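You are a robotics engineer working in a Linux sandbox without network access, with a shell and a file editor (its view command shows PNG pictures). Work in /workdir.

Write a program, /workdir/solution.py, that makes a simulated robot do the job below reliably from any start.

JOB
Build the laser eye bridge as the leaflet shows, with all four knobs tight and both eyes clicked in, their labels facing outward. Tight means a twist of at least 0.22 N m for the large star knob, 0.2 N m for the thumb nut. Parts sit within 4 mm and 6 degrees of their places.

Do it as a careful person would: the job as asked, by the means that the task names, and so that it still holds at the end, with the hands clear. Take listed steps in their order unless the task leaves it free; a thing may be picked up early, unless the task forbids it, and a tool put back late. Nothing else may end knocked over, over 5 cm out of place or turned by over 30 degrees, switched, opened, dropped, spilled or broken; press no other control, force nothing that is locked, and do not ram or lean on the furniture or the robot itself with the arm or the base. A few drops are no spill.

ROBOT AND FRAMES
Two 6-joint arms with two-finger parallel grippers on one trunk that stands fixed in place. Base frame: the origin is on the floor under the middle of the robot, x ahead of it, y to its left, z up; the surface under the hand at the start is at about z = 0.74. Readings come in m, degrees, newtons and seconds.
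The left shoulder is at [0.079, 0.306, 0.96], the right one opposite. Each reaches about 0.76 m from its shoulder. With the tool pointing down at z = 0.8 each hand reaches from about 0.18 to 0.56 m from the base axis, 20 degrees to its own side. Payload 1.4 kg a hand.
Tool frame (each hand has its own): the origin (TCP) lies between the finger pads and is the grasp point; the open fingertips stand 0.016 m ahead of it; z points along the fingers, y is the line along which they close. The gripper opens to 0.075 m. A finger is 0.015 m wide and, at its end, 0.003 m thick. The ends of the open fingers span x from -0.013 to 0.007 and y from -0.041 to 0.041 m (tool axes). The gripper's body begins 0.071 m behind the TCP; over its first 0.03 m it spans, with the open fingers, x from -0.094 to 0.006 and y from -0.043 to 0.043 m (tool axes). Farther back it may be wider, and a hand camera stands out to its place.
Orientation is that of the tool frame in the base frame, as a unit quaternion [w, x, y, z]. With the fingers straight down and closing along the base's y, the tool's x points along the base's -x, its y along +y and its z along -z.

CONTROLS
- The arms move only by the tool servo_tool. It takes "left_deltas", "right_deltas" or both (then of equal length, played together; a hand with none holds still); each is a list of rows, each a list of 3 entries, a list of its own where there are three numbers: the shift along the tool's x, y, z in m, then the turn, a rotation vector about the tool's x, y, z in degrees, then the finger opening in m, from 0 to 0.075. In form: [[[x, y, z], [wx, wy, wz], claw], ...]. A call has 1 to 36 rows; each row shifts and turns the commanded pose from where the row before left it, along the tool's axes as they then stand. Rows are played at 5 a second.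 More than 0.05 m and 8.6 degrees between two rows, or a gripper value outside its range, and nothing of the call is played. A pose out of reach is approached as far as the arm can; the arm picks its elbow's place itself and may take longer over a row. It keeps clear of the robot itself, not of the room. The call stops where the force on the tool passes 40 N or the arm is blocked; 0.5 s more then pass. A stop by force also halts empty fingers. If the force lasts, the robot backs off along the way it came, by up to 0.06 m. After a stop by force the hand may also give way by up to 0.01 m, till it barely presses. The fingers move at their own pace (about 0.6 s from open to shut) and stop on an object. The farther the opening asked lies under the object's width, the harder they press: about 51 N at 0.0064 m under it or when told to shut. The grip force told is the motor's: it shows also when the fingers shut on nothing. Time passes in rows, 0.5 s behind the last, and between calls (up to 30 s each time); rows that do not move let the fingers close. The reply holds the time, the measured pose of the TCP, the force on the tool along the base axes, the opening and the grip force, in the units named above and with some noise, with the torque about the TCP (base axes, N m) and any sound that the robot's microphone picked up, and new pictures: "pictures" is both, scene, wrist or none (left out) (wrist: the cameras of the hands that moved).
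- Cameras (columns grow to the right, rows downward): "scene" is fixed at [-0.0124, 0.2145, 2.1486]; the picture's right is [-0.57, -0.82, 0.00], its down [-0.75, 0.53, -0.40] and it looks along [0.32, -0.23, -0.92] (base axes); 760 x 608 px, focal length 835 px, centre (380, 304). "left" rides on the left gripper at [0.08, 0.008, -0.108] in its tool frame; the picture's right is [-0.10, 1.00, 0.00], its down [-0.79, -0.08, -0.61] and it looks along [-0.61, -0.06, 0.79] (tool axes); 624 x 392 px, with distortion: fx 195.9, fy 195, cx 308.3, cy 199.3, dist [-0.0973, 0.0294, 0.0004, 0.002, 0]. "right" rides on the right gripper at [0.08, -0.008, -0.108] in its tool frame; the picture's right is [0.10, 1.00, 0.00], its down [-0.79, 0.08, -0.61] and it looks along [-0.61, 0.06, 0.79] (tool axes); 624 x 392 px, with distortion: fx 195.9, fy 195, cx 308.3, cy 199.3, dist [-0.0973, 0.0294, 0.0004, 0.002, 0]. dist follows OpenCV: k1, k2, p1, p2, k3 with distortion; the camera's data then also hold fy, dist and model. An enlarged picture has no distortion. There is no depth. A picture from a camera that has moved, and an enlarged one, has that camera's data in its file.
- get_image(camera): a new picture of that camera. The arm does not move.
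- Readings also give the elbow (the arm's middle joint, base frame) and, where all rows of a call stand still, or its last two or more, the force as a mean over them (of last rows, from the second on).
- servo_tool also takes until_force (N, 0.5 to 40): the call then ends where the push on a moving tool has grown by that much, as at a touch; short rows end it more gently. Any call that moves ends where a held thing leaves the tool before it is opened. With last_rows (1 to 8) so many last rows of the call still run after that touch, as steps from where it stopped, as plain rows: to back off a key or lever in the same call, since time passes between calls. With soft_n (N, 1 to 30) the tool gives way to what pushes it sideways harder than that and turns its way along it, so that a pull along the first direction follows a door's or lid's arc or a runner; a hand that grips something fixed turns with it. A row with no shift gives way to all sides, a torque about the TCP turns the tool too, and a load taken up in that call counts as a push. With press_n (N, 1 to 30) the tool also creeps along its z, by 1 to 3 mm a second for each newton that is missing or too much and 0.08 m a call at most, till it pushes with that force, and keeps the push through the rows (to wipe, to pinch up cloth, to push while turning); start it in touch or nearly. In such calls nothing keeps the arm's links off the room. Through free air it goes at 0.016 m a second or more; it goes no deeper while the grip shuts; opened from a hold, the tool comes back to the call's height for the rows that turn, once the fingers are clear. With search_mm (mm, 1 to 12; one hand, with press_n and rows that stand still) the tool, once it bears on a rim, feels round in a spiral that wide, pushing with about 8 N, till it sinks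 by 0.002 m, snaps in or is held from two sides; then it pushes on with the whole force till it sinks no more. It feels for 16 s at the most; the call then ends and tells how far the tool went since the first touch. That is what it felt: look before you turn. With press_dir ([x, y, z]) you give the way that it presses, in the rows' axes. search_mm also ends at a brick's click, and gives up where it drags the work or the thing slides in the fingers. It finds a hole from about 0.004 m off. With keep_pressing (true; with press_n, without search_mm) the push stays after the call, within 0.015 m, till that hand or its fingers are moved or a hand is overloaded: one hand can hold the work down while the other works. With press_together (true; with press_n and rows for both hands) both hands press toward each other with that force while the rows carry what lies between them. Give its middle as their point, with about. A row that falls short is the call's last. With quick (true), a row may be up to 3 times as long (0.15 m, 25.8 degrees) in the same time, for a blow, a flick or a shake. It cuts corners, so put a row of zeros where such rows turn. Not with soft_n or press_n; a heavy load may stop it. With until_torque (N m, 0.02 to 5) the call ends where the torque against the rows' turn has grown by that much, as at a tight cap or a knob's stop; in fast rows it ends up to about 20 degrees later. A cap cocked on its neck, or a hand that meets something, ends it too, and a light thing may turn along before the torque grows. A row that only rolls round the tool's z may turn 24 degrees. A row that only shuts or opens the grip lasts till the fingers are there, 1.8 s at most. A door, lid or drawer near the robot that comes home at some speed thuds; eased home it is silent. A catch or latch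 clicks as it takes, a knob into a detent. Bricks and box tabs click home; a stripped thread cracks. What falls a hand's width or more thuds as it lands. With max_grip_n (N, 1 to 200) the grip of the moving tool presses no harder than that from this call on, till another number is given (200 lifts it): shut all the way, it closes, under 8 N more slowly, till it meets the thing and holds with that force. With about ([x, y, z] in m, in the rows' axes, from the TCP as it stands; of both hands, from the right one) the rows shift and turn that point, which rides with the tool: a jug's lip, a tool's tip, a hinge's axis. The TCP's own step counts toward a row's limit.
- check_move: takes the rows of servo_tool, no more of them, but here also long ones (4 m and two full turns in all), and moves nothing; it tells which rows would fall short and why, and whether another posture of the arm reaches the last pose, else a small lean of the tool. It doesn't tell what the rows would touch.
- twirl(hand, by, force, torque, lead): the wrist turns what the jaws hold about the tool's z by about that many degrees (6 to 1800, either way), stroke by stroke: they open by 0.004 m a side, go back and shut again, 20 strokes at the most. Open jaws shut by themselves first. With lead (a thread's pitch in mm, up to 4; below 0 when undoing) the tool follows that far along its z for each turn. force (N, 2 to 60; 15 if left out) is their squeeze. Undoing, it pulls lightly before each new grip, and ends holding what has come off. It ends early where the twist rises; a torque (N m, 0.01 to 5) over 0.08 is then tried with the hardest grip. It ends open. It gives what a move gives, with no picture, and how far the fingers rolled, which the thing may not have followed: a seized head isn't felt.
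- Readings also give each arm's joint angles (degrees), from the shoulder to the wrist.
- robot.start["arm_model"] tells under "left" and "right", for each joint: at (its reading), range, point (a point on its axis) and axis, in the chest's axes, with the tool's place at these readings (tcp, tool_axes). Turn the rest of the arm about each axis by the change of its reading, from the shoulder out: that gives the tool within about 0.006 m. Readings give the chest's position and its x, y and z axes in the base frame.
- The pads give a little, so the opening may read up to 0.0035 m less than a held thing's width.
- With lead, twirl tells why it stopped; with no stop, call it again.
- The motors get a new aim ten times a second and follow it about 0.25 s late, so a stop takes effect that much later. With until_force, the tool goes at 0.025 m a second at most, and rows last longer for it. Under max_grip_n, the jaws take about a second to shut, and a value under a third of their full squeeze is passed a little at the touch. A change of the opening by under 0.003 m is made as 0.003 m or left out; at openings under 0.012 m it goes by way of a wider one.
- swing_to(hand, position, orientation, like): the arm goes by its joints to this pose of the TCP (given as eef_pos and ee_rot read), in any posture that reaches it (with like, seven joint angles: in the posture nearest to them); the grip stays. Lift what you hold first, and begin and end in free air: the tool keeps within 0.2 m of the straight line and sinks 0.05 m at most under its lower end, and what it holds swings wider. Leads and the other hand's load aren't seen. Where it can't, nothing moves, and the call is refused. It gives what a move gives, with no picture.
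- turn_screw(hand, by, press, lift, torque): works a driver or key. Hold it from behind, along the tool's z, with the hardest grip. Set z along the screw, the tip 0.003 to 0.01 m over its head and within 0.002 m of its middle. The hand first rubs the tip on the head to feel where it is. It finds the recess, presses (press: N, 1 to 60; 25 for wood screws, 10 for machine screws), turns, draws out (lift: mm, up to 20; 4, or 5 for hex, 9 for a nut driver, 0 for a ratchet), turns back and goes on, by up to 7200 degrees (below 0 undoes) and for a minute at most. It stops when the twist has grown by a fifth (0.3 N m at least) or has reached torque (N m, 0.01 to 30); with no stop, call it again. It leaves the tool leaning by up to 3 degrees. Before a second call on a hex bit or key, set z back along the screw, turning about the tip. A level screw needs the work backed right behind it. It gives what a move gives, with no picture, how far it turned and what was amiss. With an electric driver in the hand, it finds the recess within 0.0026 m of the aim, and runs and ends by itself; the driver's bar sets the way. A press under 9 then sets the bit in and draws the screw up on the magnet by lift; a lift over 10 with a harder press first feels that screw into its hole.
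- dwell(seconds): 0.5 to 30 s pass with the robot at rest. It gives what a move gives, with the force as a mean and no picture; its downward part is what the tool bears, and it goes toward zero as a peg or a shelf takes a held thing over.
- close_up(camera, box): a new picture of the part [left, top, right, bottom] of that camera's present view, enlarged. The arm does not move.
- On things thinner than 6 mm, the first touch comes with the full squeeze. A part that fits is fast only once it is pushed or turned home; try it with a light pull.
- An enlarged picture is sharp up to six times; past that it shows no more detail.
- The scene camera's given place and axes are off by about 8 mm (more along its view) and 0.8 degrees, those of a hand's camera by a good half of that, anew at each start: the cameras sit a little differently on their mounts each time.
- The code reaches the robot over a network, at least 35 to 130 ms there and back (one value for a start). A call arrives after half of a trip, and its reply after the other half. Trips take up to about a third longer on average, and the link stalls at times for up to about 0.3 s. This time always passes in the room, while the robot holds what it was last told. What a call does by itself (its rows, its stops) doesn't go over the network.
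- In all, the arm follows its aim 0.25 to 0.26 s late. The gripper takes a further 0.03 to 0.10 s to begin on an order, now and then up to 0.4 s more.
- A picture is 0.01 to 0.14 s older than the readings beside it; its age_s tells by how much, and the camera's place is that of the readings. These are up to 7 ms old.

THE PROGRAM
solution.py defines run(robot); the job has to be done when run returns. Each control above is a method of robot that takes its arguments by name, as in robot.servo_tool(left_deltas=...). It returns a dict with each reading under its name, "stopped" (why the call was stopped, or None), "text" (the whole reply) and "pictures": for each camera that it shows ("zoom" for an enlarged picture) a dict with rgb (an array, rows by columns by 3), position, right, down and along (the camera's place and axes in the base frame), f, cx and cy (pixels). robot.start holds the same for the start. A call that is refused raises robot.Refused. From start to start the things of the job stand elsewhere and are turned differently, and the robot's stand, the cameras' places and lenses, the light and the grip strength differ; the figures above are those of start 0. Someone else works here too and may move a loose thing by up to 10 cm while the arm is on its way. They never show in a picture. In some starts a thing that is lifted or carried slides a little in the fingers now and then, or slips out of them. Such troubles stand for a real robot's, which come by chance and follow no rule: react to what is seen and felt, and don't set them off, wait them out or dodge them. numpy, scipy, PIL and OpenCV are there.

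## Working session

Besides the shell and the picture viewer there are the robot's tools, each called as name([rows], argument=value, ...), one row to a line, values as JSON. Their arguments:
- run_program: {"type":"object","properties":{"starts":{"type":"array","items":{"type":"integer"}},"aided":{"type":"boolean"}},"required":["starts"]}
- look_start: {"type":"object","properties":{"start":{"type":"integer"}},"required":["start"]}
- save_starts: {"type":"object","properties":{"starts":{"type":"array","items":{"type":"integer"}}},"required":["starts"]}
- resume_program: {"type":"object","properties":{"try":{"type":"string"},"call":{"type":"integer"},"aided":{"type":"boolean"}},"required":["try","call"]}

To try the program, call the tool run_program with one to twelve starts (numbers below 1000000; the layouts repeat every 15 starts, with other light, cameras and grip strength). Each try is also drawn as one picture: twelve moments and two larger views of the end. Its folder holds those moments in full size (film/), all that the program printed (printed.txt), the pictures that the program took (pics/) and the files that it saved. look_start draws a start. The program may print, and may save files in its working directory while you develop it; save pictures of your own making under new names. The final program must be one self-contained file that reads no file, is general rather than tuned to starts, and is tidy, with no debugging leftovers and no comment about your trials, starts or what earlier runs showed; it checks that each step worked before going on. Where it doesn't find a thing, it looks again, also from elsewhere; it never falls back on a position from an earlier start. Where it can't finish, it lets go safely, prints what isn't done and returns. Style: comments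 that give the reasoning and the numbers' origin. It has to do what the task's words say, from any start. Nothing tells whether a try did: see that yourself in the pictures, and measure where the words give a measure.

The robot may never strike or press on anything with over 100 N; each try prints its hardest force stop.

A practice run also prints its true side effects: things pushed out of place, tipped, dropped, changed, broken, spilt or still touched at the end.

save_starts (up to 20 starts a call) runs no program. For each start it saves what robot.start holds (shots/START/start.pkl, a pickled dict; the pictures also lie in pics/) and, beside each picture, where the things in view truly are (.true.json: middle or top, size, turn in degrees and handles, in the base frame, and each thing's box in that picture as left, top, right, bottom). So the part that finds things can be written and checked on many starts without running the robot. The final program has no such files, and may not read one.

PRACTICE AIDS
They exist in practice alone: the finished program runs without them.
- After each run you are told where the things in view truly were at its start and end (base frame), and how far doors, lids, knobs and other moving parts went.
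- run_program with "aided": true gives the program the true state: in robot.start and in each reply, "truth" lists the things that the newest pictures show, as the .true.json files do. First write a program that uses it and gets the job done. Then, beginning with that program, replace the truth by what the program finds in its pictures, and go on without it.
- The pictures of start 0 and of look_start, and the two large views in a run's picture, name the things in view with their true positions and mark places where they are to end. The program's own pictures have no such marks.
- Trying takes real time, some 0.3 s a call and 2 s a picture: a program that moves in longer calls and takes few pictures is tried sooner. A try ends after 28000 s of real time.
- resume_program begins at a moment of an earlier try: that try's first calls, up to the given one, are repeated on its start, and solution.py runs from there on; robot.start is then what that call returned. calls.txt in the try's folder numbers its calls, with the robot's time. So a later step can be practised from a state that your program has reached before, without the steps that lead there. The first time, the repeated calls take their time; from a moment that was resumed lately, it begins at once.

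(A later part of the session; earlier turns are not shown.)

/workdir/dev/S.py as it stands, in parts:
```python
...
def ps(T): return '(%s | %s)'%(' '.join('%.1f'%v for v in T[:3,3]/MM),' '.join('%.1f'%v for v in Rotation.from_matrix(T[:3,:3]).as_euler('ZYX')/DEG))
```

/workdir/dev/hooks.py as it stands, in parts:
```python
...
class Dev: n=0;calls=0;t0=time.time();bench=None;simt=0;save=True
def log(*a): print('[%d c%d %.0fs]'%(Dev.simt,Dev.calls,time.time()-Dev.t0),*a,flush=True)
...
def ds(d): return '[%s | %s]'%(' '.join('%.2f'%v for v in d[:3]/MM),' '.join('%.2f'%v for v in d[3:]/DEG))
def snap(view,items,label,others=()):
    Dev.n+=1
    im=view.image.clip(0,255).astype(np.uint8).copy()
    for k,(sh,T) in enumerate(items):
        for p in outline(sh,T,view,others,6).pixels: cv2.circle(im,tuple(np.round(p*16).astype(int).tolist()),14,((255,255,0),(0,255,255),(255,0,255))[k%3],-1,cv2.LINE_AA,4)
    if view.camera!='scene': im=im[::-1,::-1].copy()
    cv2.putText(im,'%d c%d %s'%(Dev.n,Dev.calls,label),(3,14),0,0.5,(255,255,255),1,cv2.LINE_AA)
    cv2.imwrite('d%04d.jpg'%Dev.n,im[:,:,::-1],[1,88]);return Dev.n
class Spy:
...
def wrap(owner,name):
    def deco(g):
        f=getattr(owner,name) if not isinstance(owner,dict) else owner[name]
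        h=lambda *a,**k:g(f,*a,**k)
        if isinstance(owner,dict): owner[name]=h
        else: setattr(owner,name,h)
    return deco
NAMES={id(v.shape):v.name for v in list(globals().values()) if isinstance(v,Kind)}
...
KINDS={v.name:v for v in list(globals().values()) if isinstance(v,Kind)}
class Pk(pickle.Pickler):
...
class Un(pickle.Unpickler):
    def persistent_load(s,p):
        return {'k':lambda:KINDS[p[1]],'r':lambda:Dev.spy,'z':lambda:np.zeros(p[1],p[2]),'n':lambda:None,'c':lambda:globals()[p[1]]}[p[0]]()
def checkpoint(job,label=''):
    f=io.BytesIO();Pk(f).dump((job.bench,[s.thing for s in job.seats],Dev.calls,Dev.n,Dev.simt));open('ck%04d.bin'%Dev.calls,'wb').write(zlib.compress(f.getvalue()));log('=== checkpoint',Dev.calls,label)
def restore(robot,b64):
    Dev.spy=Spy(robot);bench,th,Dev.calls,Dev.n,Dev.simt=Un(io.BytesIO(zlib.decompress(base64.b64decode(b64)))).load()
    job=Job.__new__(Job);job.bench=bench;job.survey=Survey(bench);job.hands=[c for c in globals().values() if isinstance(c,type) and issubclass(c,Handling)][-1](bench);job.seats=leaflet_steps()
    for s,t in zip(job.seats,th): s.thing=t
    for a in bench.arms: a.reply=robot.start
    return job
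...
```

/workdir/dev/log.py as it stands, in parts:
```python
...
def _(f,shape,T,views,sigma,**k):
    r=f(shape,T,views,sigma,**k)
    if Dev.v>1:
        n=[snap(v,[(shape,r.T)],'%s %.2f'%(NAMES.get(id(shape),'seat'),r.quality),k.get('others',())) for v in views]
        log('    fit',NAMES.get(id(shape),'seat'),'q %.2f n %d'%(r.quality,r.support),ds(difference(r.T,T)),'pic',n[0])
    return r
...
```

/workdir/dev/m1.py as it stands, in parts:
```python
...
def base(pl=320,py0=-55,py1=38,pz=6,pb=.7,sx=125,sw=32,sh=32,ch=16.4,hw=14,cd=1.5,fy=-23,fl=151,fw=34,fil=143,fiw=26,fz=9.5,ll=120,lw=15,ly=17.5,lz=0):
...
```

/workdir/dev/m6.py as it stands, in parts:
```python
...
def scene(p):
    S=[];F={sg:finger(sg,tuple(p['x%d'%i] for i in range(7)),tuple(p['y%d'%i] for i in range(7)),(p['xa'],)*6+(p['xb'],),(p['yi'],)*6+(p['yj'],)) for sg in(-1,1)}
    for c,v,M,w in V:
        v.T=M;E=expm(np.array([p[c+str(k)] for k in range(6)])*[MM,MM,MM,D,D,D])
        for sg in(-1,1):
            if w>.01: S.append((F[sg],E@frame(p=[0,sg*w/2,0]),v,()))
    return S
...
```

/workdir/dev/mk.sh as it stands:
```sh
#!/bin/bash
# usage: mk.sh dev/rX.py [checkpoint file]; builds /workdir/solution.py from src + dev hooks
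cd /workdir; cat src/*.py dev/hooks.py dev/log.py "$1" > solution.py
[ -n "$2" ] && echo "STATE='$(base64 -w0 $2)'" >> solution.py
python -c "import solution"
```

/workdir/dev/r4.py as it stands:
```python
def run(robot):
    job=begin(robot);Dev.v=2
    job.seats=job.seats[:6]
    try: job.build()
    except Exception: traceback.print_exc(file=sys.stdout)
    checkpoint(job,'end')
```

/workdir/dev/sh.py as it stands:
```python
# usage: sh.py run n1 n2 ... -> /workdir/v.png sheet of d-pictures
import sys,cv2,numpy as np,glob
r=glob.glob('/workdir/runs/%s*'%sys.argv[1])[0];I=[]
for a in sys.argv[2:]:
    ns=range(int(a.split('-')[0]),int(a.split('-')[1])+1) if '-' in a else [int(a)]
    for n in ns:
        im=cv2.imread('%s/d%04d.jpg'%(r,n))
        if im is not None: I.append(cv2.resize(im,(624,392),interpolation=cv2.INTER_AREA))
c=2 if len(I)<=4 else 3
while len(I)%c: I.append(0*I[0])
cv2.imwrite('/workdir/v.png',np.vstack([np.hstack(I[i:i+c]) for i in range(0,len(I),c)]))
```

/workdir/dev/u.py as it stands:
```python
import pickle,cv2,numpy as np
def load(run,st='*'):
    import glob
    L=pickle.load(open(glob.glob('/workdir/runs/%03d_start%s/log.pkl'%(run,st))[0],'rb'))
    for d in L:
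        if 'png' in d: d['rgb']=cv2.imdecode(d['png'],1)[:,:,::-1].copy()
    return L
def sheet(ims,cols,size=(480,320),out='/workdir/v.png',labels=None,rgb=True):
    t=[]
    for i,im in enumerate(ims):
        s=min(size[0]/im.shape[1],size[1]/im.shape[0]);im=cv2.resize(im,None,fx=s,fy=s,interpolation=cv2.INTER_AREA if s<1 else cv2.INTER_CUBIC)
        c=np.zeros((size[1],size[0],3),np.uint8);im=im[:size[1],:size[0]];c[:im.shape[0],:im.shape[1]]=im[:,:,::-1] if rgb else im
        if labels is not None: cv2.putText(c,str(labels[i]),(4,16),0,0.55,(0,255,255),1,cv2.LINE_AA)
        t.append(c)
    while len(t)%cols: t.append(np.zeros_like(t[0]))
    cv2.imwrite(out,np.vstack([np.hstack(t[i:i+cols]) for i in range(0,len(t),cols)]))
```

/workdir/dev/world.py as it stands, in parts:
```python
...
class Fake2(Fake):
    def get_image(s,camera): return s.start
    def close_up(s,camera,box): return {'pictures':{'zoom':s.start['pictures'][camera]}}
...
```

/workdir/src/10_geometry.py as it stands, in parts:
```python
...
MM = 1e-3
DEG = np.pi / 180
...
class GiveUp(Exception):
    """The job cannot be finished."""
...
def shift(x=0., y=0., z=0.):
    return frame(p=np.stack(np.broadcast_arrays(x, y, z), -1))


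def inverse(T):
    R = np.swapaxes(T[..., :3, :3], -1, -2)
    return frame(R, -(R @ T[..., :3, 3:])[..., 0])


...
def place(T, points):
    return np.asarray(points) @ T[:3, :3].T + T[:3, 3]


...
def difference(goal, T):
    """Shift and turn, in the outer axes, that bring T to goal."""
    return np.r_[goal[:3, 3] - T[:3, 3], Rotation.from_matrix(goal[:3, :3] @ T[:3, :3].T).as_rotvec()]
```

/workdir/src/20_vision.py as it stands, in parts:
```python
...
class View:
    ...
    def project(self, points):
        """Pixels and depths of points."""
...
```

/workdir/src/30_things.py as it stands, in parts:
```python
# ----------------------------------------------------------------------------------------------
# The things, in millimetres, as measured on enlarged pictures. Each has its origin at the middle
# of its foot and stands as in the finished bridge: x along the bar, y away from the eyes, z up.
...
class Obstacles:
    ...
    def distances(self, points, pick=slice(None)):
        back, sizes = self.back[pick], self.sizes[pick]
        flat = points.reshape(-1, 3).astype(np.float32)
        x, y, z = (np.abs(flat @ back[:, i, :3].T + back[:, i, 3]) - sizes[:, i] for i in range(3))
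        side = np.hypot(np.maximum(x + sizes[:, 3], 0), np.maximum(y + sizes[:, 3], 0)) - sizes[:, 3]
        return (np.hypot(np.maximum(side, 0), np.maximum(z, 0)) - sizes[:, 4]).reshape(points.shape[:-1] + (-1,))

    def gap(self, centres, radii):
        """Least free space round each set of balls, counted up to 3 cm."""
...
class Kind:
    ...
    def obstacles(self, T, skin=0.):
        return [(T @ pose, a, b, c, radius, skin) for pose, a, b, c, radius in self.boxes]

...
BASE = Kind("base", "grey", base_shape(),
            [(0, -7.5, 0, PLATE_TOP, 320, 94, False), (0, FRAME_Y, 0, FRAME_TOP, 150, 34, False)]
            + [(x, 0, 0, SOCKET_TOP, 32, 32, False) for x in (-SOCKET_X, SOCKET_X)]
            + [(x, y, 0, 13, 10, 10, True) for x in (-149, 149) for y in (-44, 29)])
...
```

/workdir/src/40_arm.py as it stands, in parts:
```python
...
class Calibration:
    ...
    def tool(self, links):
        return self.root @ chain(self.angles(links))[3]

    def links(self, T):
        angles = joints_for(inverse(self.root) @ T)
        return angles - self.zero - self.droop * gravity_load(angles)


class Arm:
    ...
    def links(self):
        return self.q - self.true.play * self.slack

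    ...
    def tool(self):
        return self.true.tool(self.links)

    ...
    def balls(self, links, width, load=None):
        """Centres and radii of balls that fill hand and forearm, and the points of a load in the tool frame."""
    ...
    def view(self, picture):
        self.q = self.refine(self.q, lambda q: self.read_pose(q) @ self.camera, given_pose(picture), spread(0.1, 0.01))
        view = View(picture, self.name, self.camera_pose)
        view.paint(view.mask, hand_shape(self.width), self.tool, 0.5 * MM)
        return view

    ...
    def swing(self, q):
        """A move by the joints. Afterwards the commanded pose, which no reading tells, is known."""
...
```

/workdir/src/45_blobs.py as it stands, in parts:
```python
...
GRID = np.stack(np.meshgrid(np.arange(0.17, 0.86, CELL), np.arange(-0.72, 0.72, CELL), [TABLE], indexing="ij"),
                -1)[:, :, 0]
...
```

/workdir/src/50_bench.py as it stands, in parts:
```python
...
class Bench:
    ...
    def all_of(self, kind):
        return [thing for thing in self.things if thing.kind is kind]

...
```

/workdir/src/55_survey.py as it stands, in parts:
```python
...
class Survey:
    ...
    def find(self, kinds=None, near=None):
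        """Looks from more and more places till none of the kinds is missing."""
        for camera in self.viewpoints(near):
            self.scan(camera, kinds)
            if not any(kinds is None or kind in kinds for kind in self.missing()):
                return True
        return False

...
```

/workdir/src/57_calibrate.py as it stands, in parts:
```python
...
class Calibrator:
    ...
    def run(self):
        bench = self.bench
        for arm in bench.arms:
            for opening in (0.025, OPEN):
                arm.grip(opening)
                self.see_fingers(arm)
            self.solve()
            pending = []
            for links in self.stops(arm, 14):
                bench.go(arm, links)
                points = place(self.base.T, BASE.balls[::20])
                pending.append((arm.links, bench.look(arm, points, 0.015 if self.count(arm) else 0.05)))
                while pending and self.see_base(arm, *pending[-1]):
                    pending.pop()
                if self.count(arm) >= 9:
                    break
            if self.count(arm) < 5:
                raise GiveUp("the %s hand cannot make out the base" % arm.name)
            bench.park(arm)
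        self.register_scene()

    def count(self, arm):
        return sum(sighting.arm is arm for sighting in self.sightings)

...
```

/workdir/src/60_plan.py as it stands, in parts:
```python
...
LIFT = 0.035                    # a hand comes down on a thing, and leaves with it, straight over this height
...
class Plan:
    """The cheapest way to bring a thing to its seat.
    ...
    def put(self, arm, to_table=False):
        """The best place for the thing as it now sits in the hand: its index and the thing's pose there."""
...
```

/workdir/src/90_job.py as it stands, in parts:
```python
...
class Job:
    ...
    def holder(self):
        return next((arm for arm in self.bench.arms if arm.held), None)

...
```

run_program(starts=[0,2,5])

```text
start 0: the program ran to its end; ended at 339 s after 355 calls; force stops 0; side effects: bridge reflector is still touched; picture: runs/017_start0/film.png
truly, at the start (base frame, m): cross bar middle [0.665, -0.28, 0.754], turned -100.0 degrees; bridge post middle [0.63, 0.22, 0.823], turned -90.0 degrees; height spacer middle [0.45, 0.337, 0.749], turned -55.0 degrees; sensor hanger middle [0.31, -0.345, 0.769], turned -74.0 degrees; bridge post middle [0.63, 0.16, 0.823], turned -90.0 degrees; height spacer middle [0.31, 0.256, 0.749], turned -21.0 degrees; sensor hanger middle [0.319, -0.466, 0.769], turned -38.0 degrees; reflector strip middle [0.45, -0.437, 0.748], turned -104.0 degrees; large star knob middle [0.672, 0.023, 0.753], turned 63.0 degrees; thumb nut middle [0.553, 0.244, 0.753], turned -95.0 degrees; laser eye middle [0.558, -0.557, 0.748], turned -10.0 degrees; large star knob middle [0.461, 0.251, 0.753], turned 108.0 degrees; thumb nut middle [0.309, 0.096, 0.753], turned -121.0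 degrees; laser eye middle [0.414, -0.272, 0.748], turned -101.0 degrees
truly, at the end (base frame, m): cross bar middle [0.665, -0.28, 0.754], turned -100.0 degrees; bridge post middle [0.63, 0.22, 0.823], turned -90.0 degrees; height spacer middle [0.45, 0.337, 0.749], turned -55.0 degrees; sensor hanger middle [0.31, -0.345, 0.769], turned -74.0 degrees; bridge post middle [0.63, 0.16, 0.823], turned -90.0 degrees; height spacer middle [0.31, 0.256, 0.749], turned -21.0 degrees; sensor hanger middle [0.319, -0.466, 0.769], turned -38.0 degrees; reflector strip middle [0.487, -0.099, 0.769], turned -90.0 degrees; large star knob middle [0.672, 0.023, 0.753], turned 63.0 degrees; thumb nut middle [0.553, 0.244, 0.753], turned -95.0 degrees; laser eye middle [0.558, -0.557, 0.748], turned -10.0 degrees; large star knob middle [0.461, 0.251, 0.753], turned 108.0 degrees; thumb nut middle [0.309, 0.096, 0.753], turned -121.0 degrees; laser eye middle [0.414, -0.272, 0.748], turned -101.0 degrees; leaflet middle [0.827, -0.016, 0.873], turned -94.0 degrees
25] pic 182
[305 c315 345s]   measure: part-home [1.88 0.68 10.10 | 0.37 2.44 0.14] depth 4.9 seat-nominal [0.44 -0.25 -0.07 | -0.35 -1.70 -0.25]
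[315 c325 354s]    settle [-0.15 -0.15 -1.20 | -0.23 -2.92 -0.14] -> [-0.28 0.03 0.06 | 1.35 -2.45 -0.15] False 10
[315 c328 355s]     fit reflector strip q 1.00 n 323 [-0.02 -0.03 0.07 | -0.11 0.14 0.00] pic 185
[315 c328 356s]     fit seat q 0.86 n 597 [0.72 -0.44 0.76 | 0.07 0.86 0.01] pic 188
[315 c328 356s]   measure: part-home [1.37 0.61 8.20 | -1.68 -0.36 -0.03] depth 4.9 seat-nominal [0.72 -0.44 0.76 | 0.07 0.86 0.01]
[324 c337 363s]    settle [0.36 -0.10 0.69 | 1.82 -0.13 0.04] -> [-0.49 0.04 -0.43 | 0.92 -0.21 0.09] True 9
[324 c340 365s]     fit reflector strip q 1.00 n 322 [0.20 -0.21 -0.34 | 0.84 -0.05 -0.04] pic 191
[324 c340 365s]     fit seat q 0.92 n 524 [0.60 -0.29 0.04 | -0.32 -1.75 -0.28] pic 194
[324 c340 365s]   measure: part-home [1.68 0.76 9.34 | 0.51 2.40 0.29] depth 4.9 seat-nominal [0.60 -0.29 0.04 | -0.32 -1.75 -0.28]
[334 c350 374s]    settle [0.06 -0.22 -0.44 | -0.37 -2.88 -0.29] -> [-0.78 0.47 -0.74 | 0.72 -2.51 -0.35] False 10
[336 c354 377s]     fit reflector strip q 1.00 n 324 [-0.21 0.22 0.32 | -0.78 -0.01 0.05] pic 197
[336 c354 377s]     fit seat q 0.85 n 591 [0.39 0.32 -0.12 | 0.09 0.74 0.14] pic 200
[336 c354 377s]   measure: part-home [0.26 0.40 3.12 | -1.61 0.55 0.07] depth 4.9 seat-nominal [0.39 0.32 -0.12 | 0.09 0.74 0.14]
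[338 c355 379s]    line  err [-1.99 -1.56 -2.39 | -0.43 0.31 -0.01] F [3.2, 1.3, -2.0] sag [ 0.12 -0.07  0.13 -0.29  0.03  0.11]
Traceback (most recent call last):
  File "solution.py", line 2088, in run
    try: job.build()
         ~~~~~~~~~^^
  File "solution.py", line 1986, in build
    self.advance(seat)
    ~~~~~~~~~~~~^^^^^^
  File "solution.py", line 2016, in <lambda>
    h=lambda *a,**k:g(f,*a,**k)
                    ~^^^^^^^^^^
  File "solution.py", line 2079, in _
    checkpoint(self,seat.kind.name+(' held' if self.holder() else ''));return f(self,seat)
                                                                              ~^^^^^^^^^^^
  File "solution.py", line 1973, in advance
    self.hands.join(arm, seat, T)
    ~~~~~~~~~~~~~~~^^^^^^^^^^^^^^
  File "solution.py", line 1931, in join
    home = self.enter(arm, seat, T)
  File "solution.py", line 1906, in enter
    raise Mishap("the %s does not go into its seat" % seat.kind.name)
<run_path>.Mishap: the reflector strip does not go into its seat
[338 c355 379s] === checkpoint 355 end

start 2: the program ran to its end; ended at 146 s after 88 calls; force stops 0; side effects: bridge reflector is still touched; picture: runs/017_start2/film.png
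truly, at the start (base frame, m): cross bar middle [0.675, -0.198, 0.754], turned 86.0 degrees; bridge post middle [0.63, 0.32, 0.823], turned -90.0 degrees; height spacer middle [0.357, 0.082, 0.749], turned -174.0 degrees; sensor hanger middle [0.536, -0.247, 0.769], turned -32.0 degrees; bridge post middle [0.63, 0.26, 0.823], turned -90.0 degrees; height spacer middle [0.604, 0.416, 0.749], turned 30.0 degrees; sensor hanger middle [0.564, -0.13, 0.769], turned 123.0 degrees; reflector strip middle [0.389, -0.473, 0.748], turned 136.0 degrees; large star knob middle [0.486, 0.276, 0.753], turned -149.0 degrees; thumb nut middle [0.432, 0.082, 0.753], turned 0.0 degrees; laser eye middle [0.237, -0.171, 0.748], turned 25.0 degrees; large star knob middle [0.535, 0.358, 0.753], turned -169.0 degrees; thumb nut middle [0.562, 0.231, 0.753], turned 74.0 degrees; laser eye middle [0.356, -0.147, 0.748], turned 157.0 degrees
truly, at the end (base frame, m): cross bar middle [0.675, -0.198, 0.754], turned 86.0 degrees; bridge post middle [0.63, 0.32, 0.823], turned -90.0 degrees; height spacer middle [0.357, 0.082, 0.749], turned -174.0 degrees; sensor hanger middle [0.536, -0.247, 0.769], turned -32.0 degrees; bridge post middle [0.63, 0.26, 0.823], turned -90.0 degrees; height spacer middle [0.604, 0.416, 0.749], turned 30.0 degrees; sensor hanger middle [0.564, -0.13, 0.769], turned 123.0 degrees; reflector strip middle [0.47, -0.002, 0.769], turned -90.0 degrees; large star knob middle [0.486, 0.276, 0.753], turned -149.0 degrees; thumb nut middle [0.432, 0.082, 0.753], turned 0.0 degrees; laser eye middle [0.237, -0.171, 0.748], turned 25.0 degrees; large star knob middle [0.535, 0.358, 0.753], turned -169.0 degrees; thumb nut middle [0.562, 0.231, 0.753], turned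 74.0 degrees; laser eye middle [0.356, -0.147, 0.748], turned 157.0 degrees; leaflet middle [0.839, 0.109, 0.873], turned -86.0 degrees
00 n 214 [1.86 -1.88 -0.54 | 0.35 0.37 0.00] pic 3
[137 c82 142s]    grip 0.0 -> 22.8 58.0 moved [-0.46 -0.24 0.02 | -0.06 0.17 -0.08]
[139 c83 144s]    line  err [-0.72 0.12 -1.25 | -0.02 0.02 0.00] F [1.1, -0.7, -2.6] sag [-0.08 -0.08 -0.05  0.17 -0.03 -0.15]
[139 c84 144s]     fit reflector strip q 1.00 n 205 [-0.39 -0.07 -0.09 | 0.20 -0.10 -0.04] pic 4
[139 c84 144s]   picked True moved [1.38 -3.90 1.66 | -0.34 0.15 -0.00] in hand pinch [ 1.78 -0.08 17.32]
[139 c84 144s] === checkpoint 84 reflector strip held
[145 c85 150s]   go right [ 33.  50.  77.  33. -23. -54.] err [-0.19  0.02  0.11  0.46 -0.04  0.18] 6s
[145 c88 152s]     fit reflector strip q 0.95 n 526 [-0.02 0.20 -0.25 | 0.05 0.04 -0.08] pic 5
[145 c88 152s]     fit seat q 0.34 n 397 [0.39 2.68 -4.06 | 1.57 -1.35 -0.18] pic 8
Traceback (most recent call last):
  File "solution.py", line 2088, in run
    try: job.build()
         ~~~~~~~~~^^
  File "solution.py", line 1986, in build
    self.advance(seat)
    ~~~~~~~~~~~~^^^^^^
  File "solution.py", line 2016, in <lambda>
    h=lambda *a,**k:g(f,*a,**k)
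                    ~^^^^^^^^^^
  File "solution.py", line 2079, in _
    checkpoint(self,seat.kind.name+(' held' if self.holder() else ''));return f(self,seat)
                                                                              ~^^^^^^^^^^^
  File "solution.py", line 1973, in advance
    self.hands.join(arm, seat, T)
    ~~~~~~~~~~~~~~~^^^^^^^^^^^^^^
  File "solution.py", line 1931, in join
    home = self.enter(arm, seat, T)
  File "solution.py", line 1898, in enter
    home = self.line_up(arm, seat, copy)
  File "solution.py", line 1876, in line_up
    home = self.measure(arm, seat, copy)
  File "solution.py", line 2016, in <lambda>
    h=lambda *a,**k:g(f,*a,**k)
                    ~^^^^^^^^^^
  File "solution.py", line 2073, in _
    h=f(self,arm,seat,copy);m=frame(p=seat.marks.mean(0));log('  measure: part-home',ds(difference(arm.tool@arm.in_hand@m,h@m)),'depth %.1f'%(seat.depth/MM),'seat-nominal',ds(difference(h@m,self.bench.all_of(BASE)[0].T@seat.local@copy@m)));return h
  File "solution.py", line 1870, in measure
    return self.see_seat(arm, seat, views, arm.tool @ arm.in_hand) @ copy
           ~~~~~~~~~~~~~^^^^^^^^^^^^^^^^^^^^^^^^^^^^^^^^^^^^^^^^^^
  File "solution.py", line 1855, in see_seat
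    raise Mishap("the seat of the %s cannot be made out" % seat.kind.name)
<run_path>.Mishap: the seat of the reflector strip cannot be made out
[145 c88 152s] === checkpoint 88 end

start 5: the program ran to its end; ended at 126 s after 79 calls; force stops 0; side effects: bridge reflector is still touched; picture: runs/017_start5/film.png
truly, at the start (base frame, m): cross bar middle [0.619, -0.218, 0.754], turned -67.0 degrees; bridge post middle [0.63, 0.42, 0.823], turned -90.0 degrees; height spacer middle [0.574, 0.131, 0.749], turned -69.0 degrees; sensor hanger middle [0.583, -0.406, 0.769], turned -148.0 degrees; bridge post middle [0.63, 0.36, 0.823], turned -90.0 degrees; height spacer middle [0.276, 0.366, 0.749], turned 129.0 degrees; sensor hanger middle [0.262, 0.053, 0.769], turned 70.0 degrees; reflector strip middle [0.436, -0.24, 0.748], turned 176.0 degrees; large star knob middle [0.583, 0.275, 0.753], turned 101.0 degrees; thumb nut middle [0.624, 0.223, 0.753], turned 16.0 degrees; laser eye middle [0.342, -0.061, 0.748], turned 79.0 degrees; large star knob middle [0.418, 0.556, 0.753], turned -55.0 degrees; thumb nut middle [0.555, 0.34, 0.753], turned -128.0 degrees; laser eye middle [0.395, -0.173, 0.748], turned -107.0 degrees
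truly, at the end (base frame, m): cross bar middle [0.619, -0.218, 0.754], turned -67.0 degrees; bridge post middle [0.63, 0.42, 0.823], turned -90.0 degrees; height spacer middle [0.574, 0.131, 0.749], turned -69.0 degrees; sensor hanger middle [0.583, -0.406, 0.769], turned -148.0 degrees; bridge post middle [0.63, 0.36, 0.823], turned -90.0 degrees; height spacer middle [0.276, 0.366, 0.749], turned 129.0 degrees; sensor hanger middle [0.262, 0.053, 0.769], turned 70.0 degrees; reflector strip middle [0.437, -0.24, 0.78], turned 176.0 degrees; large star knob middle [0.583, 0.275, 0.753], turned 101.0 degrees; thumb nut middle [0.624, 0.223, 0.753], turned 16.0 degrees; laser eye middle [0.342, -0.061, 0.748], turned 79.0 degrees; large star knob middle [0.418, 0.556, 0.753], turned -55.0 degrees; thumb nut middle [0.555, 0.34, 0.753], turned -128.0 degrees; laser eye middle [0.395, -0.173, 0.748], turned -107.0 degrees
le [-2.26 0.18 0.63 | 0.23 0.21 0.18] -> [0.09 0.19 0.50 | 0.21 -0.32 0.16] True 1
[122 c76 127s]     fit reflector strip q 0.98 n 248 [-0.05 0.21 0.79 | 0.67 -0.17 0.06] pic 3
[124 c77 128s]    grip 0.0 -> 23.2 53.7 moved [-0.05 0.38 -0.10 | 0.13 0.02 0.01]
[126 c78 130s]    line  err [-0.33 -0.11 2.59 | 0.02 -0.14 -0.05] F [0.2, -0.5, -1.8] sag [-0.03 -0.12 -0.2   0.06  0.1  -0.08]
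[126 c79 130s]     fit reflector strip q 0.99 n 178 [-0.22 0.35 -0.63 | 0.47 0.74 0.35] pic 4
[126 c79 130s]   picked True moved [0.15 0.93 2.66 | 1.82 0.14 -0.06] in hand pinch [ 0.21 -0.09 15.53]
[126 c79 130s] === checkpoint 79 reflector strip held
[126 c79 131s] PUT reflector strip (350.0 -40.0 740.0 | -80.0 0.0 0.0)
Traceback (most recent call last):
  File "solution.py", line 2088, in run
    try: job.build()
         ~~~~~~~~~^^
  File "solution.py", line 1986, in build
    self.advance(seat)
    ~~~~~~~~~~~~^^^^^^
  File "solution.py", line 2016, in <lambda>
    h=lambda *a,**k:g(f,*a,**k)
                    ~^^^^^^^^^^
  File "solution.py", line 2079, in _
    checkpoint(self,seat.kind.name+(' held' if self.holder() else ''));return f(self,seat)
                                                                              ~^^^^^^^^^^^
  File "solution.py", line 1971, in advance
    self.hands.put_down(arm, T)
    ~~~~~~~~~~~~~~~~~~~^^^^^^^^
  File "solution.py", line 2016, in <lambda>
    h=lambda *a,**k:g(f,*a,**k)
                    ~^^^^^^^^^^
  File "solution.py", line 2070, in _
    th=arm.held;log('PUT',th.kind.name,ps(T));f(self,arm,T);log('  put',th in self.bench.things,ds(difference(th.T,T)))
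                                              ~^^^^^^^^^^^^
  File "solution.py", line 1818, in put_down
    self.bench.go(arm, arm.true.links(shift(z=LIFT) @ T @ inverse(arm.in_hand)))
    ~~~~~~~~~~~~~^^^^^^^^^^^^^^^^^^^^^^^^^^^^^^^^^^^^^^^^^^^^^^^^^^^^^^^^^^^^^^^
  File "solution.py", line 2016, in <lambda>
    h=lambda *a,**k:g(f,*a,**k)
                    ~^^^^^^^^^^
  File "solution.py", line 2062, in _
    t=Dev.simt;f(self,arm,goal,*a,**k)
               ~^^^^^^^^^^^^^^^^^^^^^^
  File "solution.py", line 1227, in go
    stopped = arm.follow(arm.paced(self.route(arm, goal, arm.width), pace))
                                   ~~~~~~~~~~^^^^^^^^^^^^^^^^^^^^^^
  File "solution.py", line 1218, in route
    raise Mishap("there is no free way for the %s hand" % arm.name)
<run_path>.Mishap: there is no free way for the right hand
[126 c79 131s] === checkpoint 79 end
```

```bash
cd /workdir && sed -i "s|^def log(\*a).*|def log(*a): print('[%d c%d %.0fs]'%(Dev.simt,Dev.calls,time.time()-Dev.t0),*a,flush=True,file=LOG)\nLOG=open('log.txt','a') if os.path.exists('solution.py') and os.getcwd()!='/workdir' else sys.stdout\ndef oops(): traceback.print_exc(file=LOG);LOG.flush();print(traceback.format_exc().splitlines()[-1])|" dev/hooks.py && sed -i 's/traceback.print_exc(file=sys.stdout)/oops()/' dev/r4.py; grep -E "measure|PICK|go right" runs/017_start0/printed.txt | head -12 | cut -c1-170; python dev/sh.py 017_start0 182 183 184 188 189 190; cp v.png v0.png;  python dev/sh.py 017_start2 5-10
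```

```text
[89 c68 149s] PICK reflector strip [ 449.05 -436.93  747.93] right cost 2.9 tilt 15 open 42 pinch [ 0. -0. 16.]
[136 c70 153s]   go right [-29.  49.  82.  56. -11.  73.] err [ 0.2  -0.35 -0.   -0.11 -0.11  0.  ] 47s
[146 c79 163s]   go right [ 17.  48.  86.  44. -11. 106.] err [ 0.01 -0.11 -0.16  0.29 -0.32 -0.13] 4s
[146 c82 164s]   measure: part-home [-10.33 3.37 15.41 | -0.44 -0.67 0.34] depth 4.9 seat-nominal [1.66 -2.09 0.65 | 0.10 1.11 -0.20]
[149 c87 168s]   measure: part-home [3.05 -1.65 10.67 | 0.70 1.93 0.13] depth 4.9 seat-nominal [0.42 0.10 -0.34 | -0.53 -1.30 -0.21]
[159 c100 178s]   measure: part-home [1.67 0.93 9.18 | 0.15 2.02 0.09] depth 4.9 seat-nominal [0.16 -0.44 -0.89 | -0.47 -1.58 -0.20]
[169 c113 188s]   measure: part-home [0.54 2.11 9.48 | -0.56 -0.30 0.23] depth 4.9 seat-nominal [1.19 -1.25 0.27 | 0.19 0.88 -0.17]
[170 c117 191s]   measure: part-home [1.02 1.05 8.88 | -0.92 -0.10 0.02] depth 4.9 seat-nominal [1.02 -1.12 0.25 | 0.17 0.68 -0.11]
[172 c121 194s]   measure: part-home [-0.34 0.48 1.93 | -1.28 -0.35 -0.22] depth 4.9 seat-nominal [0.16 -0.53 0.93 | 0.32 1.33 0.17]
[174 c125 197s]   measure: part-home [2.02 0.47 9.72 | -0.42 2.29 0.15] depth 4.9 seat-nominal [0.22 -0.02 -0.68 | -0.09 -1.76 -0.25]
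[184 c138 207s]   measure: part-home [0.97 1.09 6.96 | -1.33 -0.04 -0.01] depth 4.9 seat-nominal [0.55 -0.23 0.08 | 0.09 0.64 0.09]
[188 c144 212s]   measure: part-home [1.26 0.02 8.51 | -0.59 -0.25 -0.04] depth 4.9 seat-nominal [0.76 0.02 0.40 | 0.22 1.03 0.04]
```

View /workdir/v0.png

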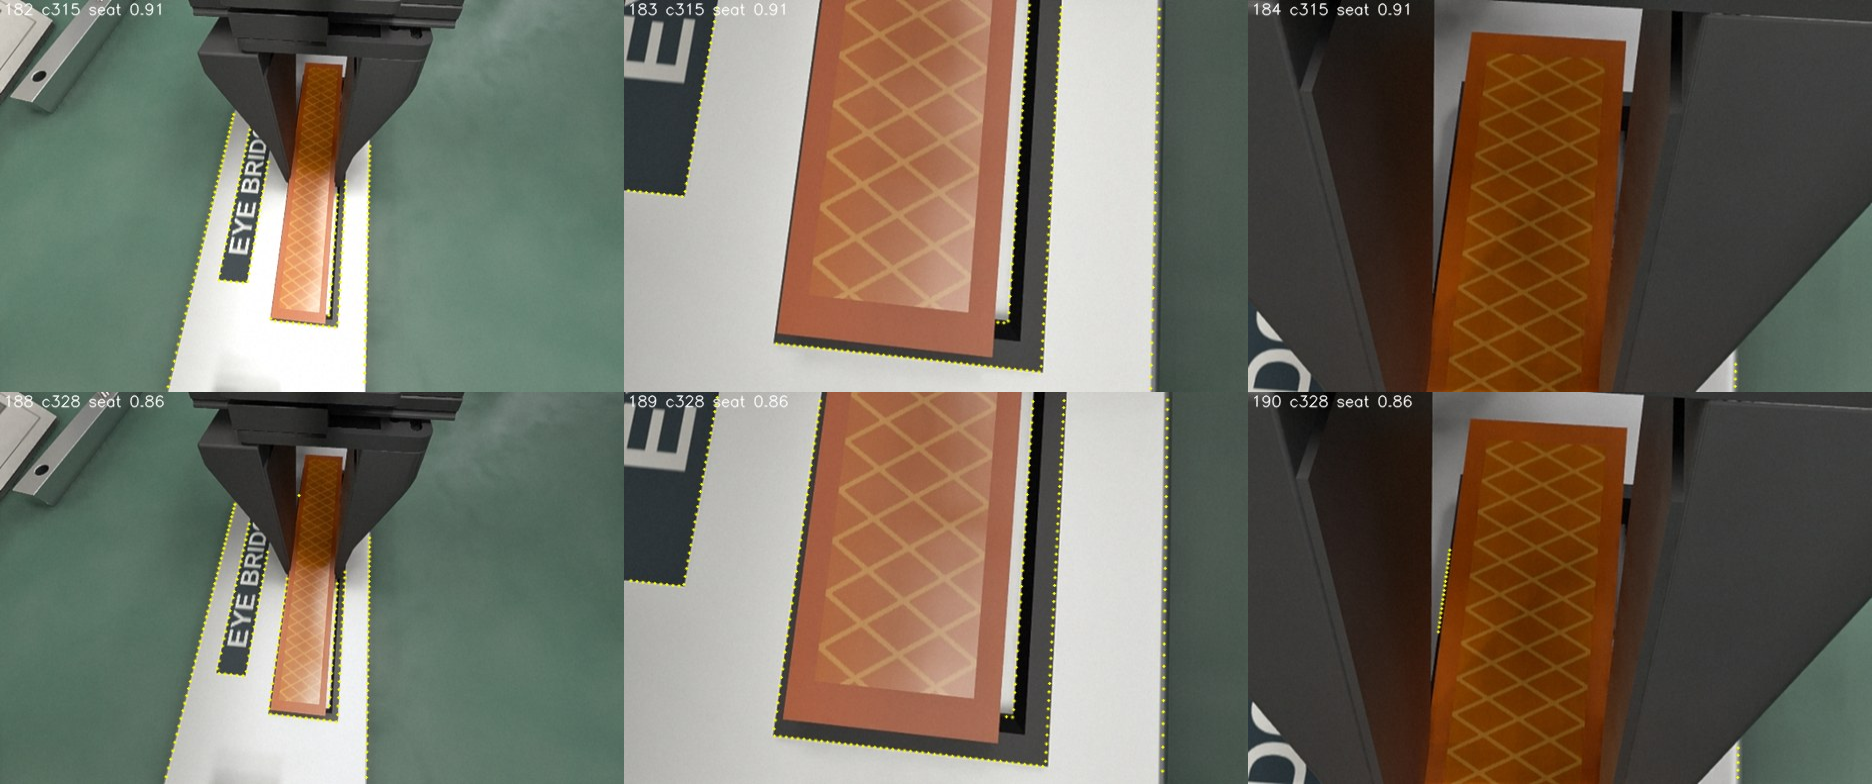

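View /workdir/v.png

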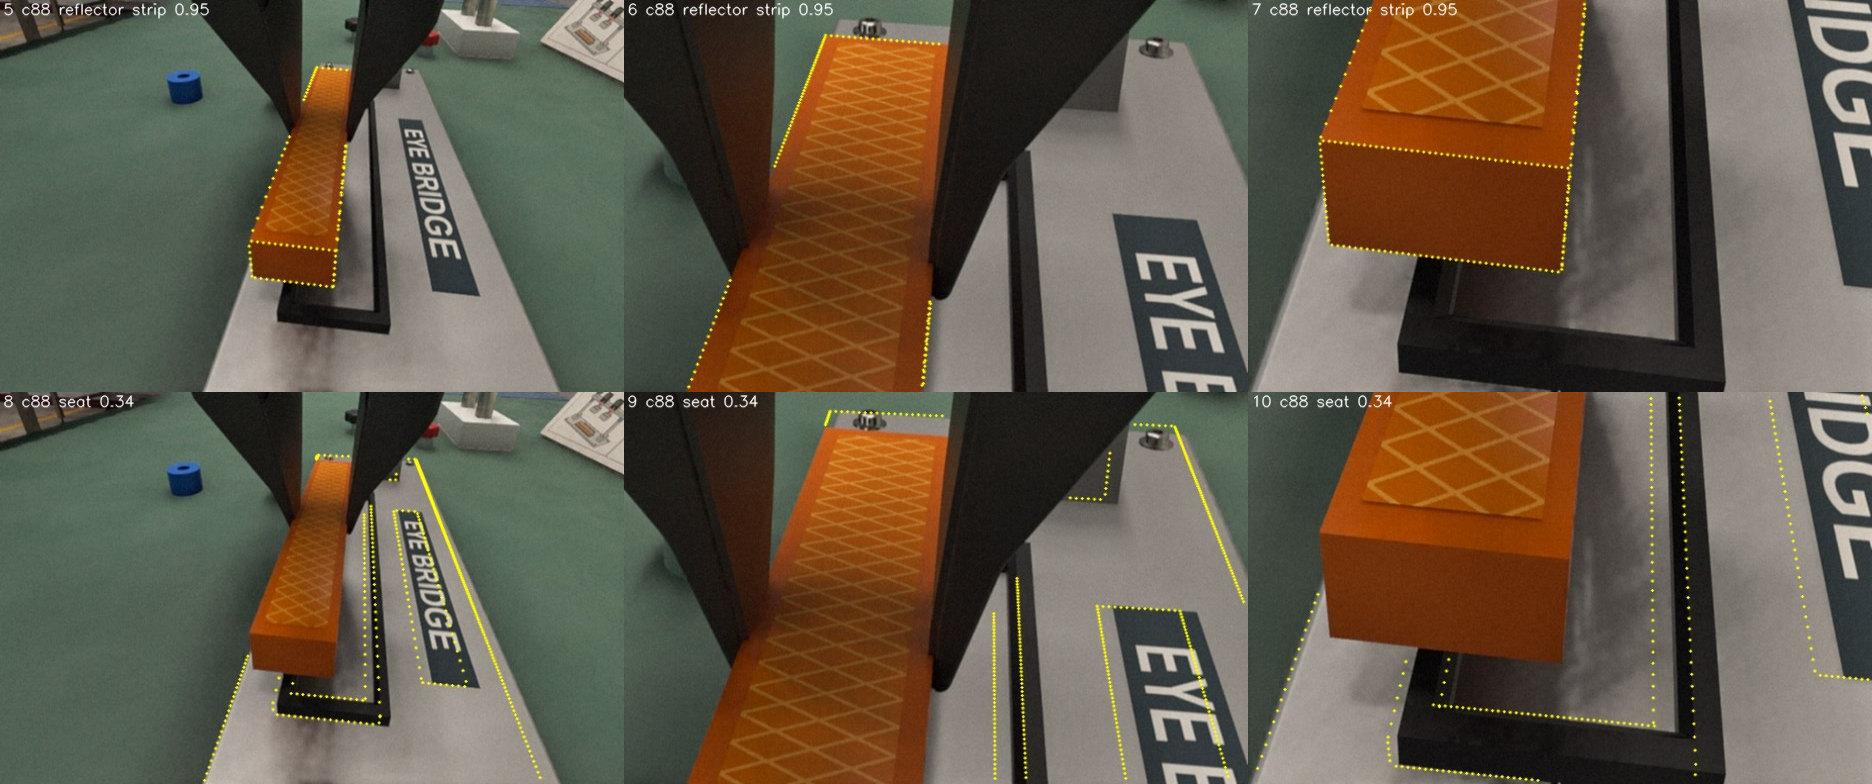

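```bash
cd /workdir && cat > dev/C.py <<'EOF'
exec(open('/workdir/dev/S.py').read())
_ps=ps
import os;os.chdir('/workdir')
exec(open('/workdir/dev/hooks.py').read())
class F2(Fake): Refused=Exception
def rdir(run): return glob.glob('/workdir/runs/%s*'%run)[0]
def load(run,ck): return restore(F2(0),base64.b64encode(open('%s/ck%04d.bin'%(rdir(run),ck),'rb').read()))
def fitdump(run,n):
    d=Un(io.BytesIO(open('%s/f%04d.bin'%(rdir(run),n),'rb').read())).load();V=[]
    for v,png,mask in d['views']:
        v.image=cv2.imdecode(np.frombuffer(png,np.uint8),1).astype(np.float32);v.mask=cv2.imdecode(np.frombuffer(mask,np.uint8),0);v.grains={};V.append(v)
    d['views']=V;return d
def show(ims,c=3,name='v.png'):
    I=[cv2.resize(i,(624,392),interpolation=cv2.INTER_AREA) if i.shape[:2]!=ims[0].shape[:2] else i for i in ims]
    while len(I)%c: I.append(0*I[0])
    cv2.imwrite('/workdir/'+name,np.vstack([np.hstack(I[i:i+c]) for i in range(0,len(I),c)])[:,:,::-1])
def flip(v,im): return im if v.camera=='scene' else im[::-1,::-1]
EOF
python - <<'EOF'
s=open('/workdir/dev/hooks.py').read()
s+='''
import copy as _copy
def dump(n,views,**k):
    V=[]
    for v in views:
        w=_copy.copy(v);w.image=w.mask=w.grains=None;V.append((w,cv2.imencode('.jpg',v.image.astype(np.uint8),[1,97,cv2.IMWRITE_JPEG_SAMPLING_FACTOR,cv2.IMWRITE_JPEG_SAMPLING_FACTOR_444])[1].tobytes(),cv2.imencode('.png',v.mask)[1].tobytes()))
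    class P2(Pk):
        def persistent_id(s,o):
            if isinstance(o,Shape) and id(o) in NAMES: return ('s',NAMES[id(o)])
            return None if isinstance(o,np.ndarray) else Pk.persistent_id(s,o)
    P2(open('f%04d.bin'%n,'wb')).dump(dict(views=V,**k))
'''
s=s.replace("'r':lambda:Dev.spy,","'r':lambda:Dev.spy,'s':lambda:KINDS[p[1]].shape,")
open('/workdir/dev/hooks.py','w').write(s)
s=open('/workdir/dev/log.py').read()
s=s.replace("        log('    fit'","        dump(n[0],views,shape=shape,T=T,sigma=sigma,k=k,r=r.T)\n        log('    fit'")
open('/workdir/dev/log.py','w').write(s)
EOF
cat > dev/t14.py <<'EOF'
exec(open('/workdir/dev/C.py').read())
job=load('017_start5',79);b=job.bench;arm=job.holder()
i,T=Plan(b,arm.held,job.seats[0]).put(arm);goal=arm.true.links(shift(z=LIFT)@T@inverse(arm.in_hand))
ob=b.obstacles(arm=arm);load_=place(arm.in_hand,arm.held.kind.balls)
print(arm.aim/DEG,goal/DEG,ob.gap(*arm.balls(np.array([arm.aim,goal]),arm.width,load_)))
for t in b.things: print(t.kind.name,t.middle/MM)
for e in (arm.aim,goal):
    path=np.linspace(e,e+np.array([0,-15,0,15,0,0])*DEG,8);c,r=arm.balls(path,arm.width,load_);print(ob.gap(c,r)/MM, (ob.distances(c)-r[:,None]).min(1).argmin(1))
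job=load('017_start2',84);b=job.bench
for a in b.arms: print(a.true.x.reshape(-1,6))
print(ps(b.all_of(BASE)[0].T))
EOF
python dev/t14.py; head -30 runs/017_start2/printed.txt | cut -c1-150
```

```text
[ 6.74 37.42 97.08 39.48 -2.37 14.84] [ 44.91  35.67  99.37  39.55  -6.98 -51.61] [0.   0.03]
base [498.61  99.44 747.13]
leaflet [849.16  96.09 847.92]
rack [636.39 390.33 753.07]
post [636.   360.18 810.54]
post [636.43 420.18 810.69]
cross bar [ 619.19 -219.8   747.27]
hanger [ 578.32 -402.19  757.83]
laser eye [ 394.4  -173.2   749.85]
laser eye [ 476.4  -240.35  764.95]
hanger [270.59  51.57 757.98]
star knob [423.53 556.05 757.77]
star knob [586.72 274.12 757.39]
spacer [576.72 129.84 749.11]
thumb nut [558.97 339.15 755.73]
thumb nut [627.05 221.7  755.68]
spacer [280.16 366.59 749.17]
reflector strip [ 436.21 -239.03  750.89]
[ 0.    0.   11.75 25.29 30.   30.   30.   30.  ] [34 34 34 34 34 34 34 34]
[30. 30. 30. 30. 30. 30. 30. 30.] [ 0 33 33 36 37 37 36 37]
[[ 0.13  0.16  0.27 -0.27  0.27 -0.5 ]
 [-0.57  0.57  0.06  0.04 -0.9   0.  ]
 [-0.01 -0.27 -0.08  0.08  0.5  -0.31]
 [-0.   -0.    0.   -0.    0.    0.  ]
 [-0.    1.38  0.43  0.19  1.24 -0.  ]]
[[ 0.34  0.68 -0.23  1.61  0.16  0.56]
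 [ 1.37  0.17 -1.09 -1.14 -1.22  0.  ]
 [-0.84 -0.11 -1.07 -1.24 -0.31 -0.42]
 [ 0.   -0.    0.   -0.    0.   -0.  ]
 [ 0.    0.28 -0.1   1.33 -0.22  0.  ]]
(500.5 3.2 740.0 | -90.2 0.0 0.0)
[121 c72 131s] base [491.84   3.25 747.13] (500.5 3.2 740.0 | -90.2 0.0 0.0)
[121 c72 131s] cross bar [ 671.02 -195.86  746.91] (671.1 -195.8 738.6 | 85.8 -0.2 -0.2)
[121 c72 131s] hanger [ 565.5  -123.75  758.35] (550.7 -133.4 738.3 | 123.1 -0.1 -0.3)
[121 c72 131s] hanger [ 527.82 -250.44  758.03] (537.4 -235.4 738.1 | -32.5 0.0 0.3)
[121 c72 131s] laser eye [ 232.04 -166.01  752.09] (242.7 -188.6 752.1 | -154.9 0.1 90.0)
[121 c72 131s] laser eye [ 350.92 -142.26  752.05] (341.3 -165.3 752.0 | -22.7 -0.0 -89.9)
[121 c72 131s] leaflet [851.95 114.15 847.17] (742.3 107.2 737.2 | -86.2 0.2 0.5)
[121 c72 131s] post [626.41 263.5  815.17] (626.6 263.4 747.6 | 89.8 0.1 -0.2)
[121 c72 131s] post [626.64 323.5  815.1 ] (626.9 323.4 747.6 | 89.8 0.1 -0.2)
[121 c72 131s] rack [626.71 293.43 757.59] (626.8 293.4 741.6 | 89.8 0.1 -0.2)
[121 c72 131s] reflector strip [ 383.63 -469.29  747.44] (383.6 -469.3 739.9 | 135.9 -0.1 -0.2)
[121 c72 131s] spacer [600.28 419.42 750.97] (600.3 419.5 742.0 | -0.2 0.0 0.2)
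[121 c72 131s] spacer [352.1   85.43 750.52] (352.1 85.4 741.5 | 0.6 -0.0 0.1)
[121 c72 131s] star knob [482.83 279.78 757.62] (482.8 279.8 740.7 | 0.7 0.0 -0.0)
[121 c72 131s] star knob [530.18 361.44 757.98] (530.1 361.4 741.0 | 41.1 0.1 0.1)
[121 c72 131s] thumb nut [558.38 234.27 756.01] (558.3 234.3 740.9 | 44.2 0.1 0.1)
[121 c72 131s] thumb nut [427.73  85.05 755.72] (427.7 85.1 740.6 | 29.7 0.0 0.0)
[121 c72 131s] === checkpoint 72 reflector strip
[121 c72 132s] PICK reflector strip [ 383.63 -469.29  747.44] right cost 3.5 tilt 25 open 42 pinch [-0.  0. 16.]
[127 c73 135s]   go left [52.  5. 97. 69.  1.  7.] err [-0.1   0.23 -0.5   0.31  0.25 -0.09] 6s
[128 c74 136s]    grip 42.0 -> 42.0 0.0 moved [-0.39 -0.29 -0.13 | -0.11 0.14 -0.07]
[131 c75 137s]   go right [-28.  19. 128.   5.   6.  14.] err [-0.13  0.19 -0.15  0.14 -0.19  0.03] 10s
[131 c76 138s]     fit reflector strip q 0.79 n 180 [-3.36 0.81 3.56 | -1.53 -1.14 -0.11] pic 1
[133 c77 139s]    line  err [0.06 -1.18 -0.01 | 0.07 -0.12 0.18] F [-0.3, -0.2, 2.9] sag [-0.02 -0.13 -0.1  -0.06 -0.06 -0.09]
[133 c78 139s]     fit reflector strip q 0.74 n 143 [2.88 -2.83 -1.35 | 0.84 0.92 0.10] pic 2
[134 c79 140s]    line  err [-1.91 -0.21 -0.65 | 0.29 0.43 -0.01] F [-1.6, 1.0, 0.0] sag [-0.08 -0.11 -0.13  0.1  -0.1  -0.15]
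[135 c80 140s]    settle [-1.91 -0.21 -0.65 | 0.29 0.43 -0.01] -> [-1.62 -0.10 -0.64 | 0.33 0.34 -0.00] True 1
[135 c81 141s]     fit reflector strip q 1.00 n 214 [1.86 -1.88 -0.54 | 0.35 0.37 0.00] pic 3
[137 c82 142s]    grip 0.0 -> 22.8 58.0 moved [-0.46 -0.24 0.02 | -0.06 0.17 -0.08]
[139 c83 144s]    line  err [-0.72 0.12 -1.25 | -0.02 0.02 0.00] F [1.1, -0.7, -2.6] sag [-0.08 -0.08 -0.05  0.17 -0.03 -0.15]
```

```bash
cd /workdir && cat > dev/r8.py <<'EOF'
def pack(p):
    d={k:v for k,v in p.items() if k!='rgb'};d['png']=cv2.imencode('.jpg',p['rgb'],[1,98,cv2.IMWRITE_JPEG_SAMPLING_FACTOR,cv2.IMWRITE_JPEG_SAMPLING_FACTOR_444])[1].tobytes();return d
def run(robot):
    job=Job(Spy(robot));b=job.bench;D={'start':{k:v for k,v in robot.start.items() if k!='pictures'},'pics0':{k:pack(p) for k,p in robot.start['pictures'].items()}}
    for arm in b.arms: arm.swing(arm.home)
    D['q']=[a.q for a in b.arms]
    w=robot.get_image(camera='scene')['pictures']['scene'];D['wide']=pack(w);H,W=w['rgb'].shape[:2]
    px=b.scene.lens.project(GRID[::10,::10].reshape(-1,3))[0];D['tiles']=[]
    for i in range(5):
        for j in range(5):
            box=[W*i//5,H*j//5,W*(i+1)//5,H*(j+1)//5]
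            if ((px>box[:2])&(px<box[2:])).all(1).any(): D['tiles'].append((box,pack(robot.close_up(camera='scene',box=box)['pictures']['zoom'])))
    pickle.dump(D,open('scene.pkl','wb'))
    @wrap(Calibrator,'see_base')
    def _(f,self,arm,links,view):
        T=self.base.T;n=self.count(arm);r=f(self,arm,links,view);k=snap(view,[(BASE.shape,view.T@self.sightings[-1].seen if r else T)],'%s'%r);dump(k,[view],links=links,arm=arm.name,seen=self.sightings[-1].seen if r else None);log('base',arm.name,r,k);return r
    try:
        if not job.survey.find([BASE]): raise GiveUp('no base')
        c=Calibrator(b);c.run();checkpoint(job)
        pickle.dump([(s.arm.name,s.links,s.seen,s.weights) for s in c.fingers+c.sightings],open('cal.pkl','wb'))
        for a in b.arms:
            for s in c.sightings:
                if s.arm is a: log(a.name,s.links/DEG,ds(difference(c.base.T,a.true.tool(s.links)@a.true.mount@s.seen)))
            log(a.true.x.reshape(-1,6))
    except Exception: oops()
EOF
dev/mk.sh dev/r8.py
```

```text
(no output)
```

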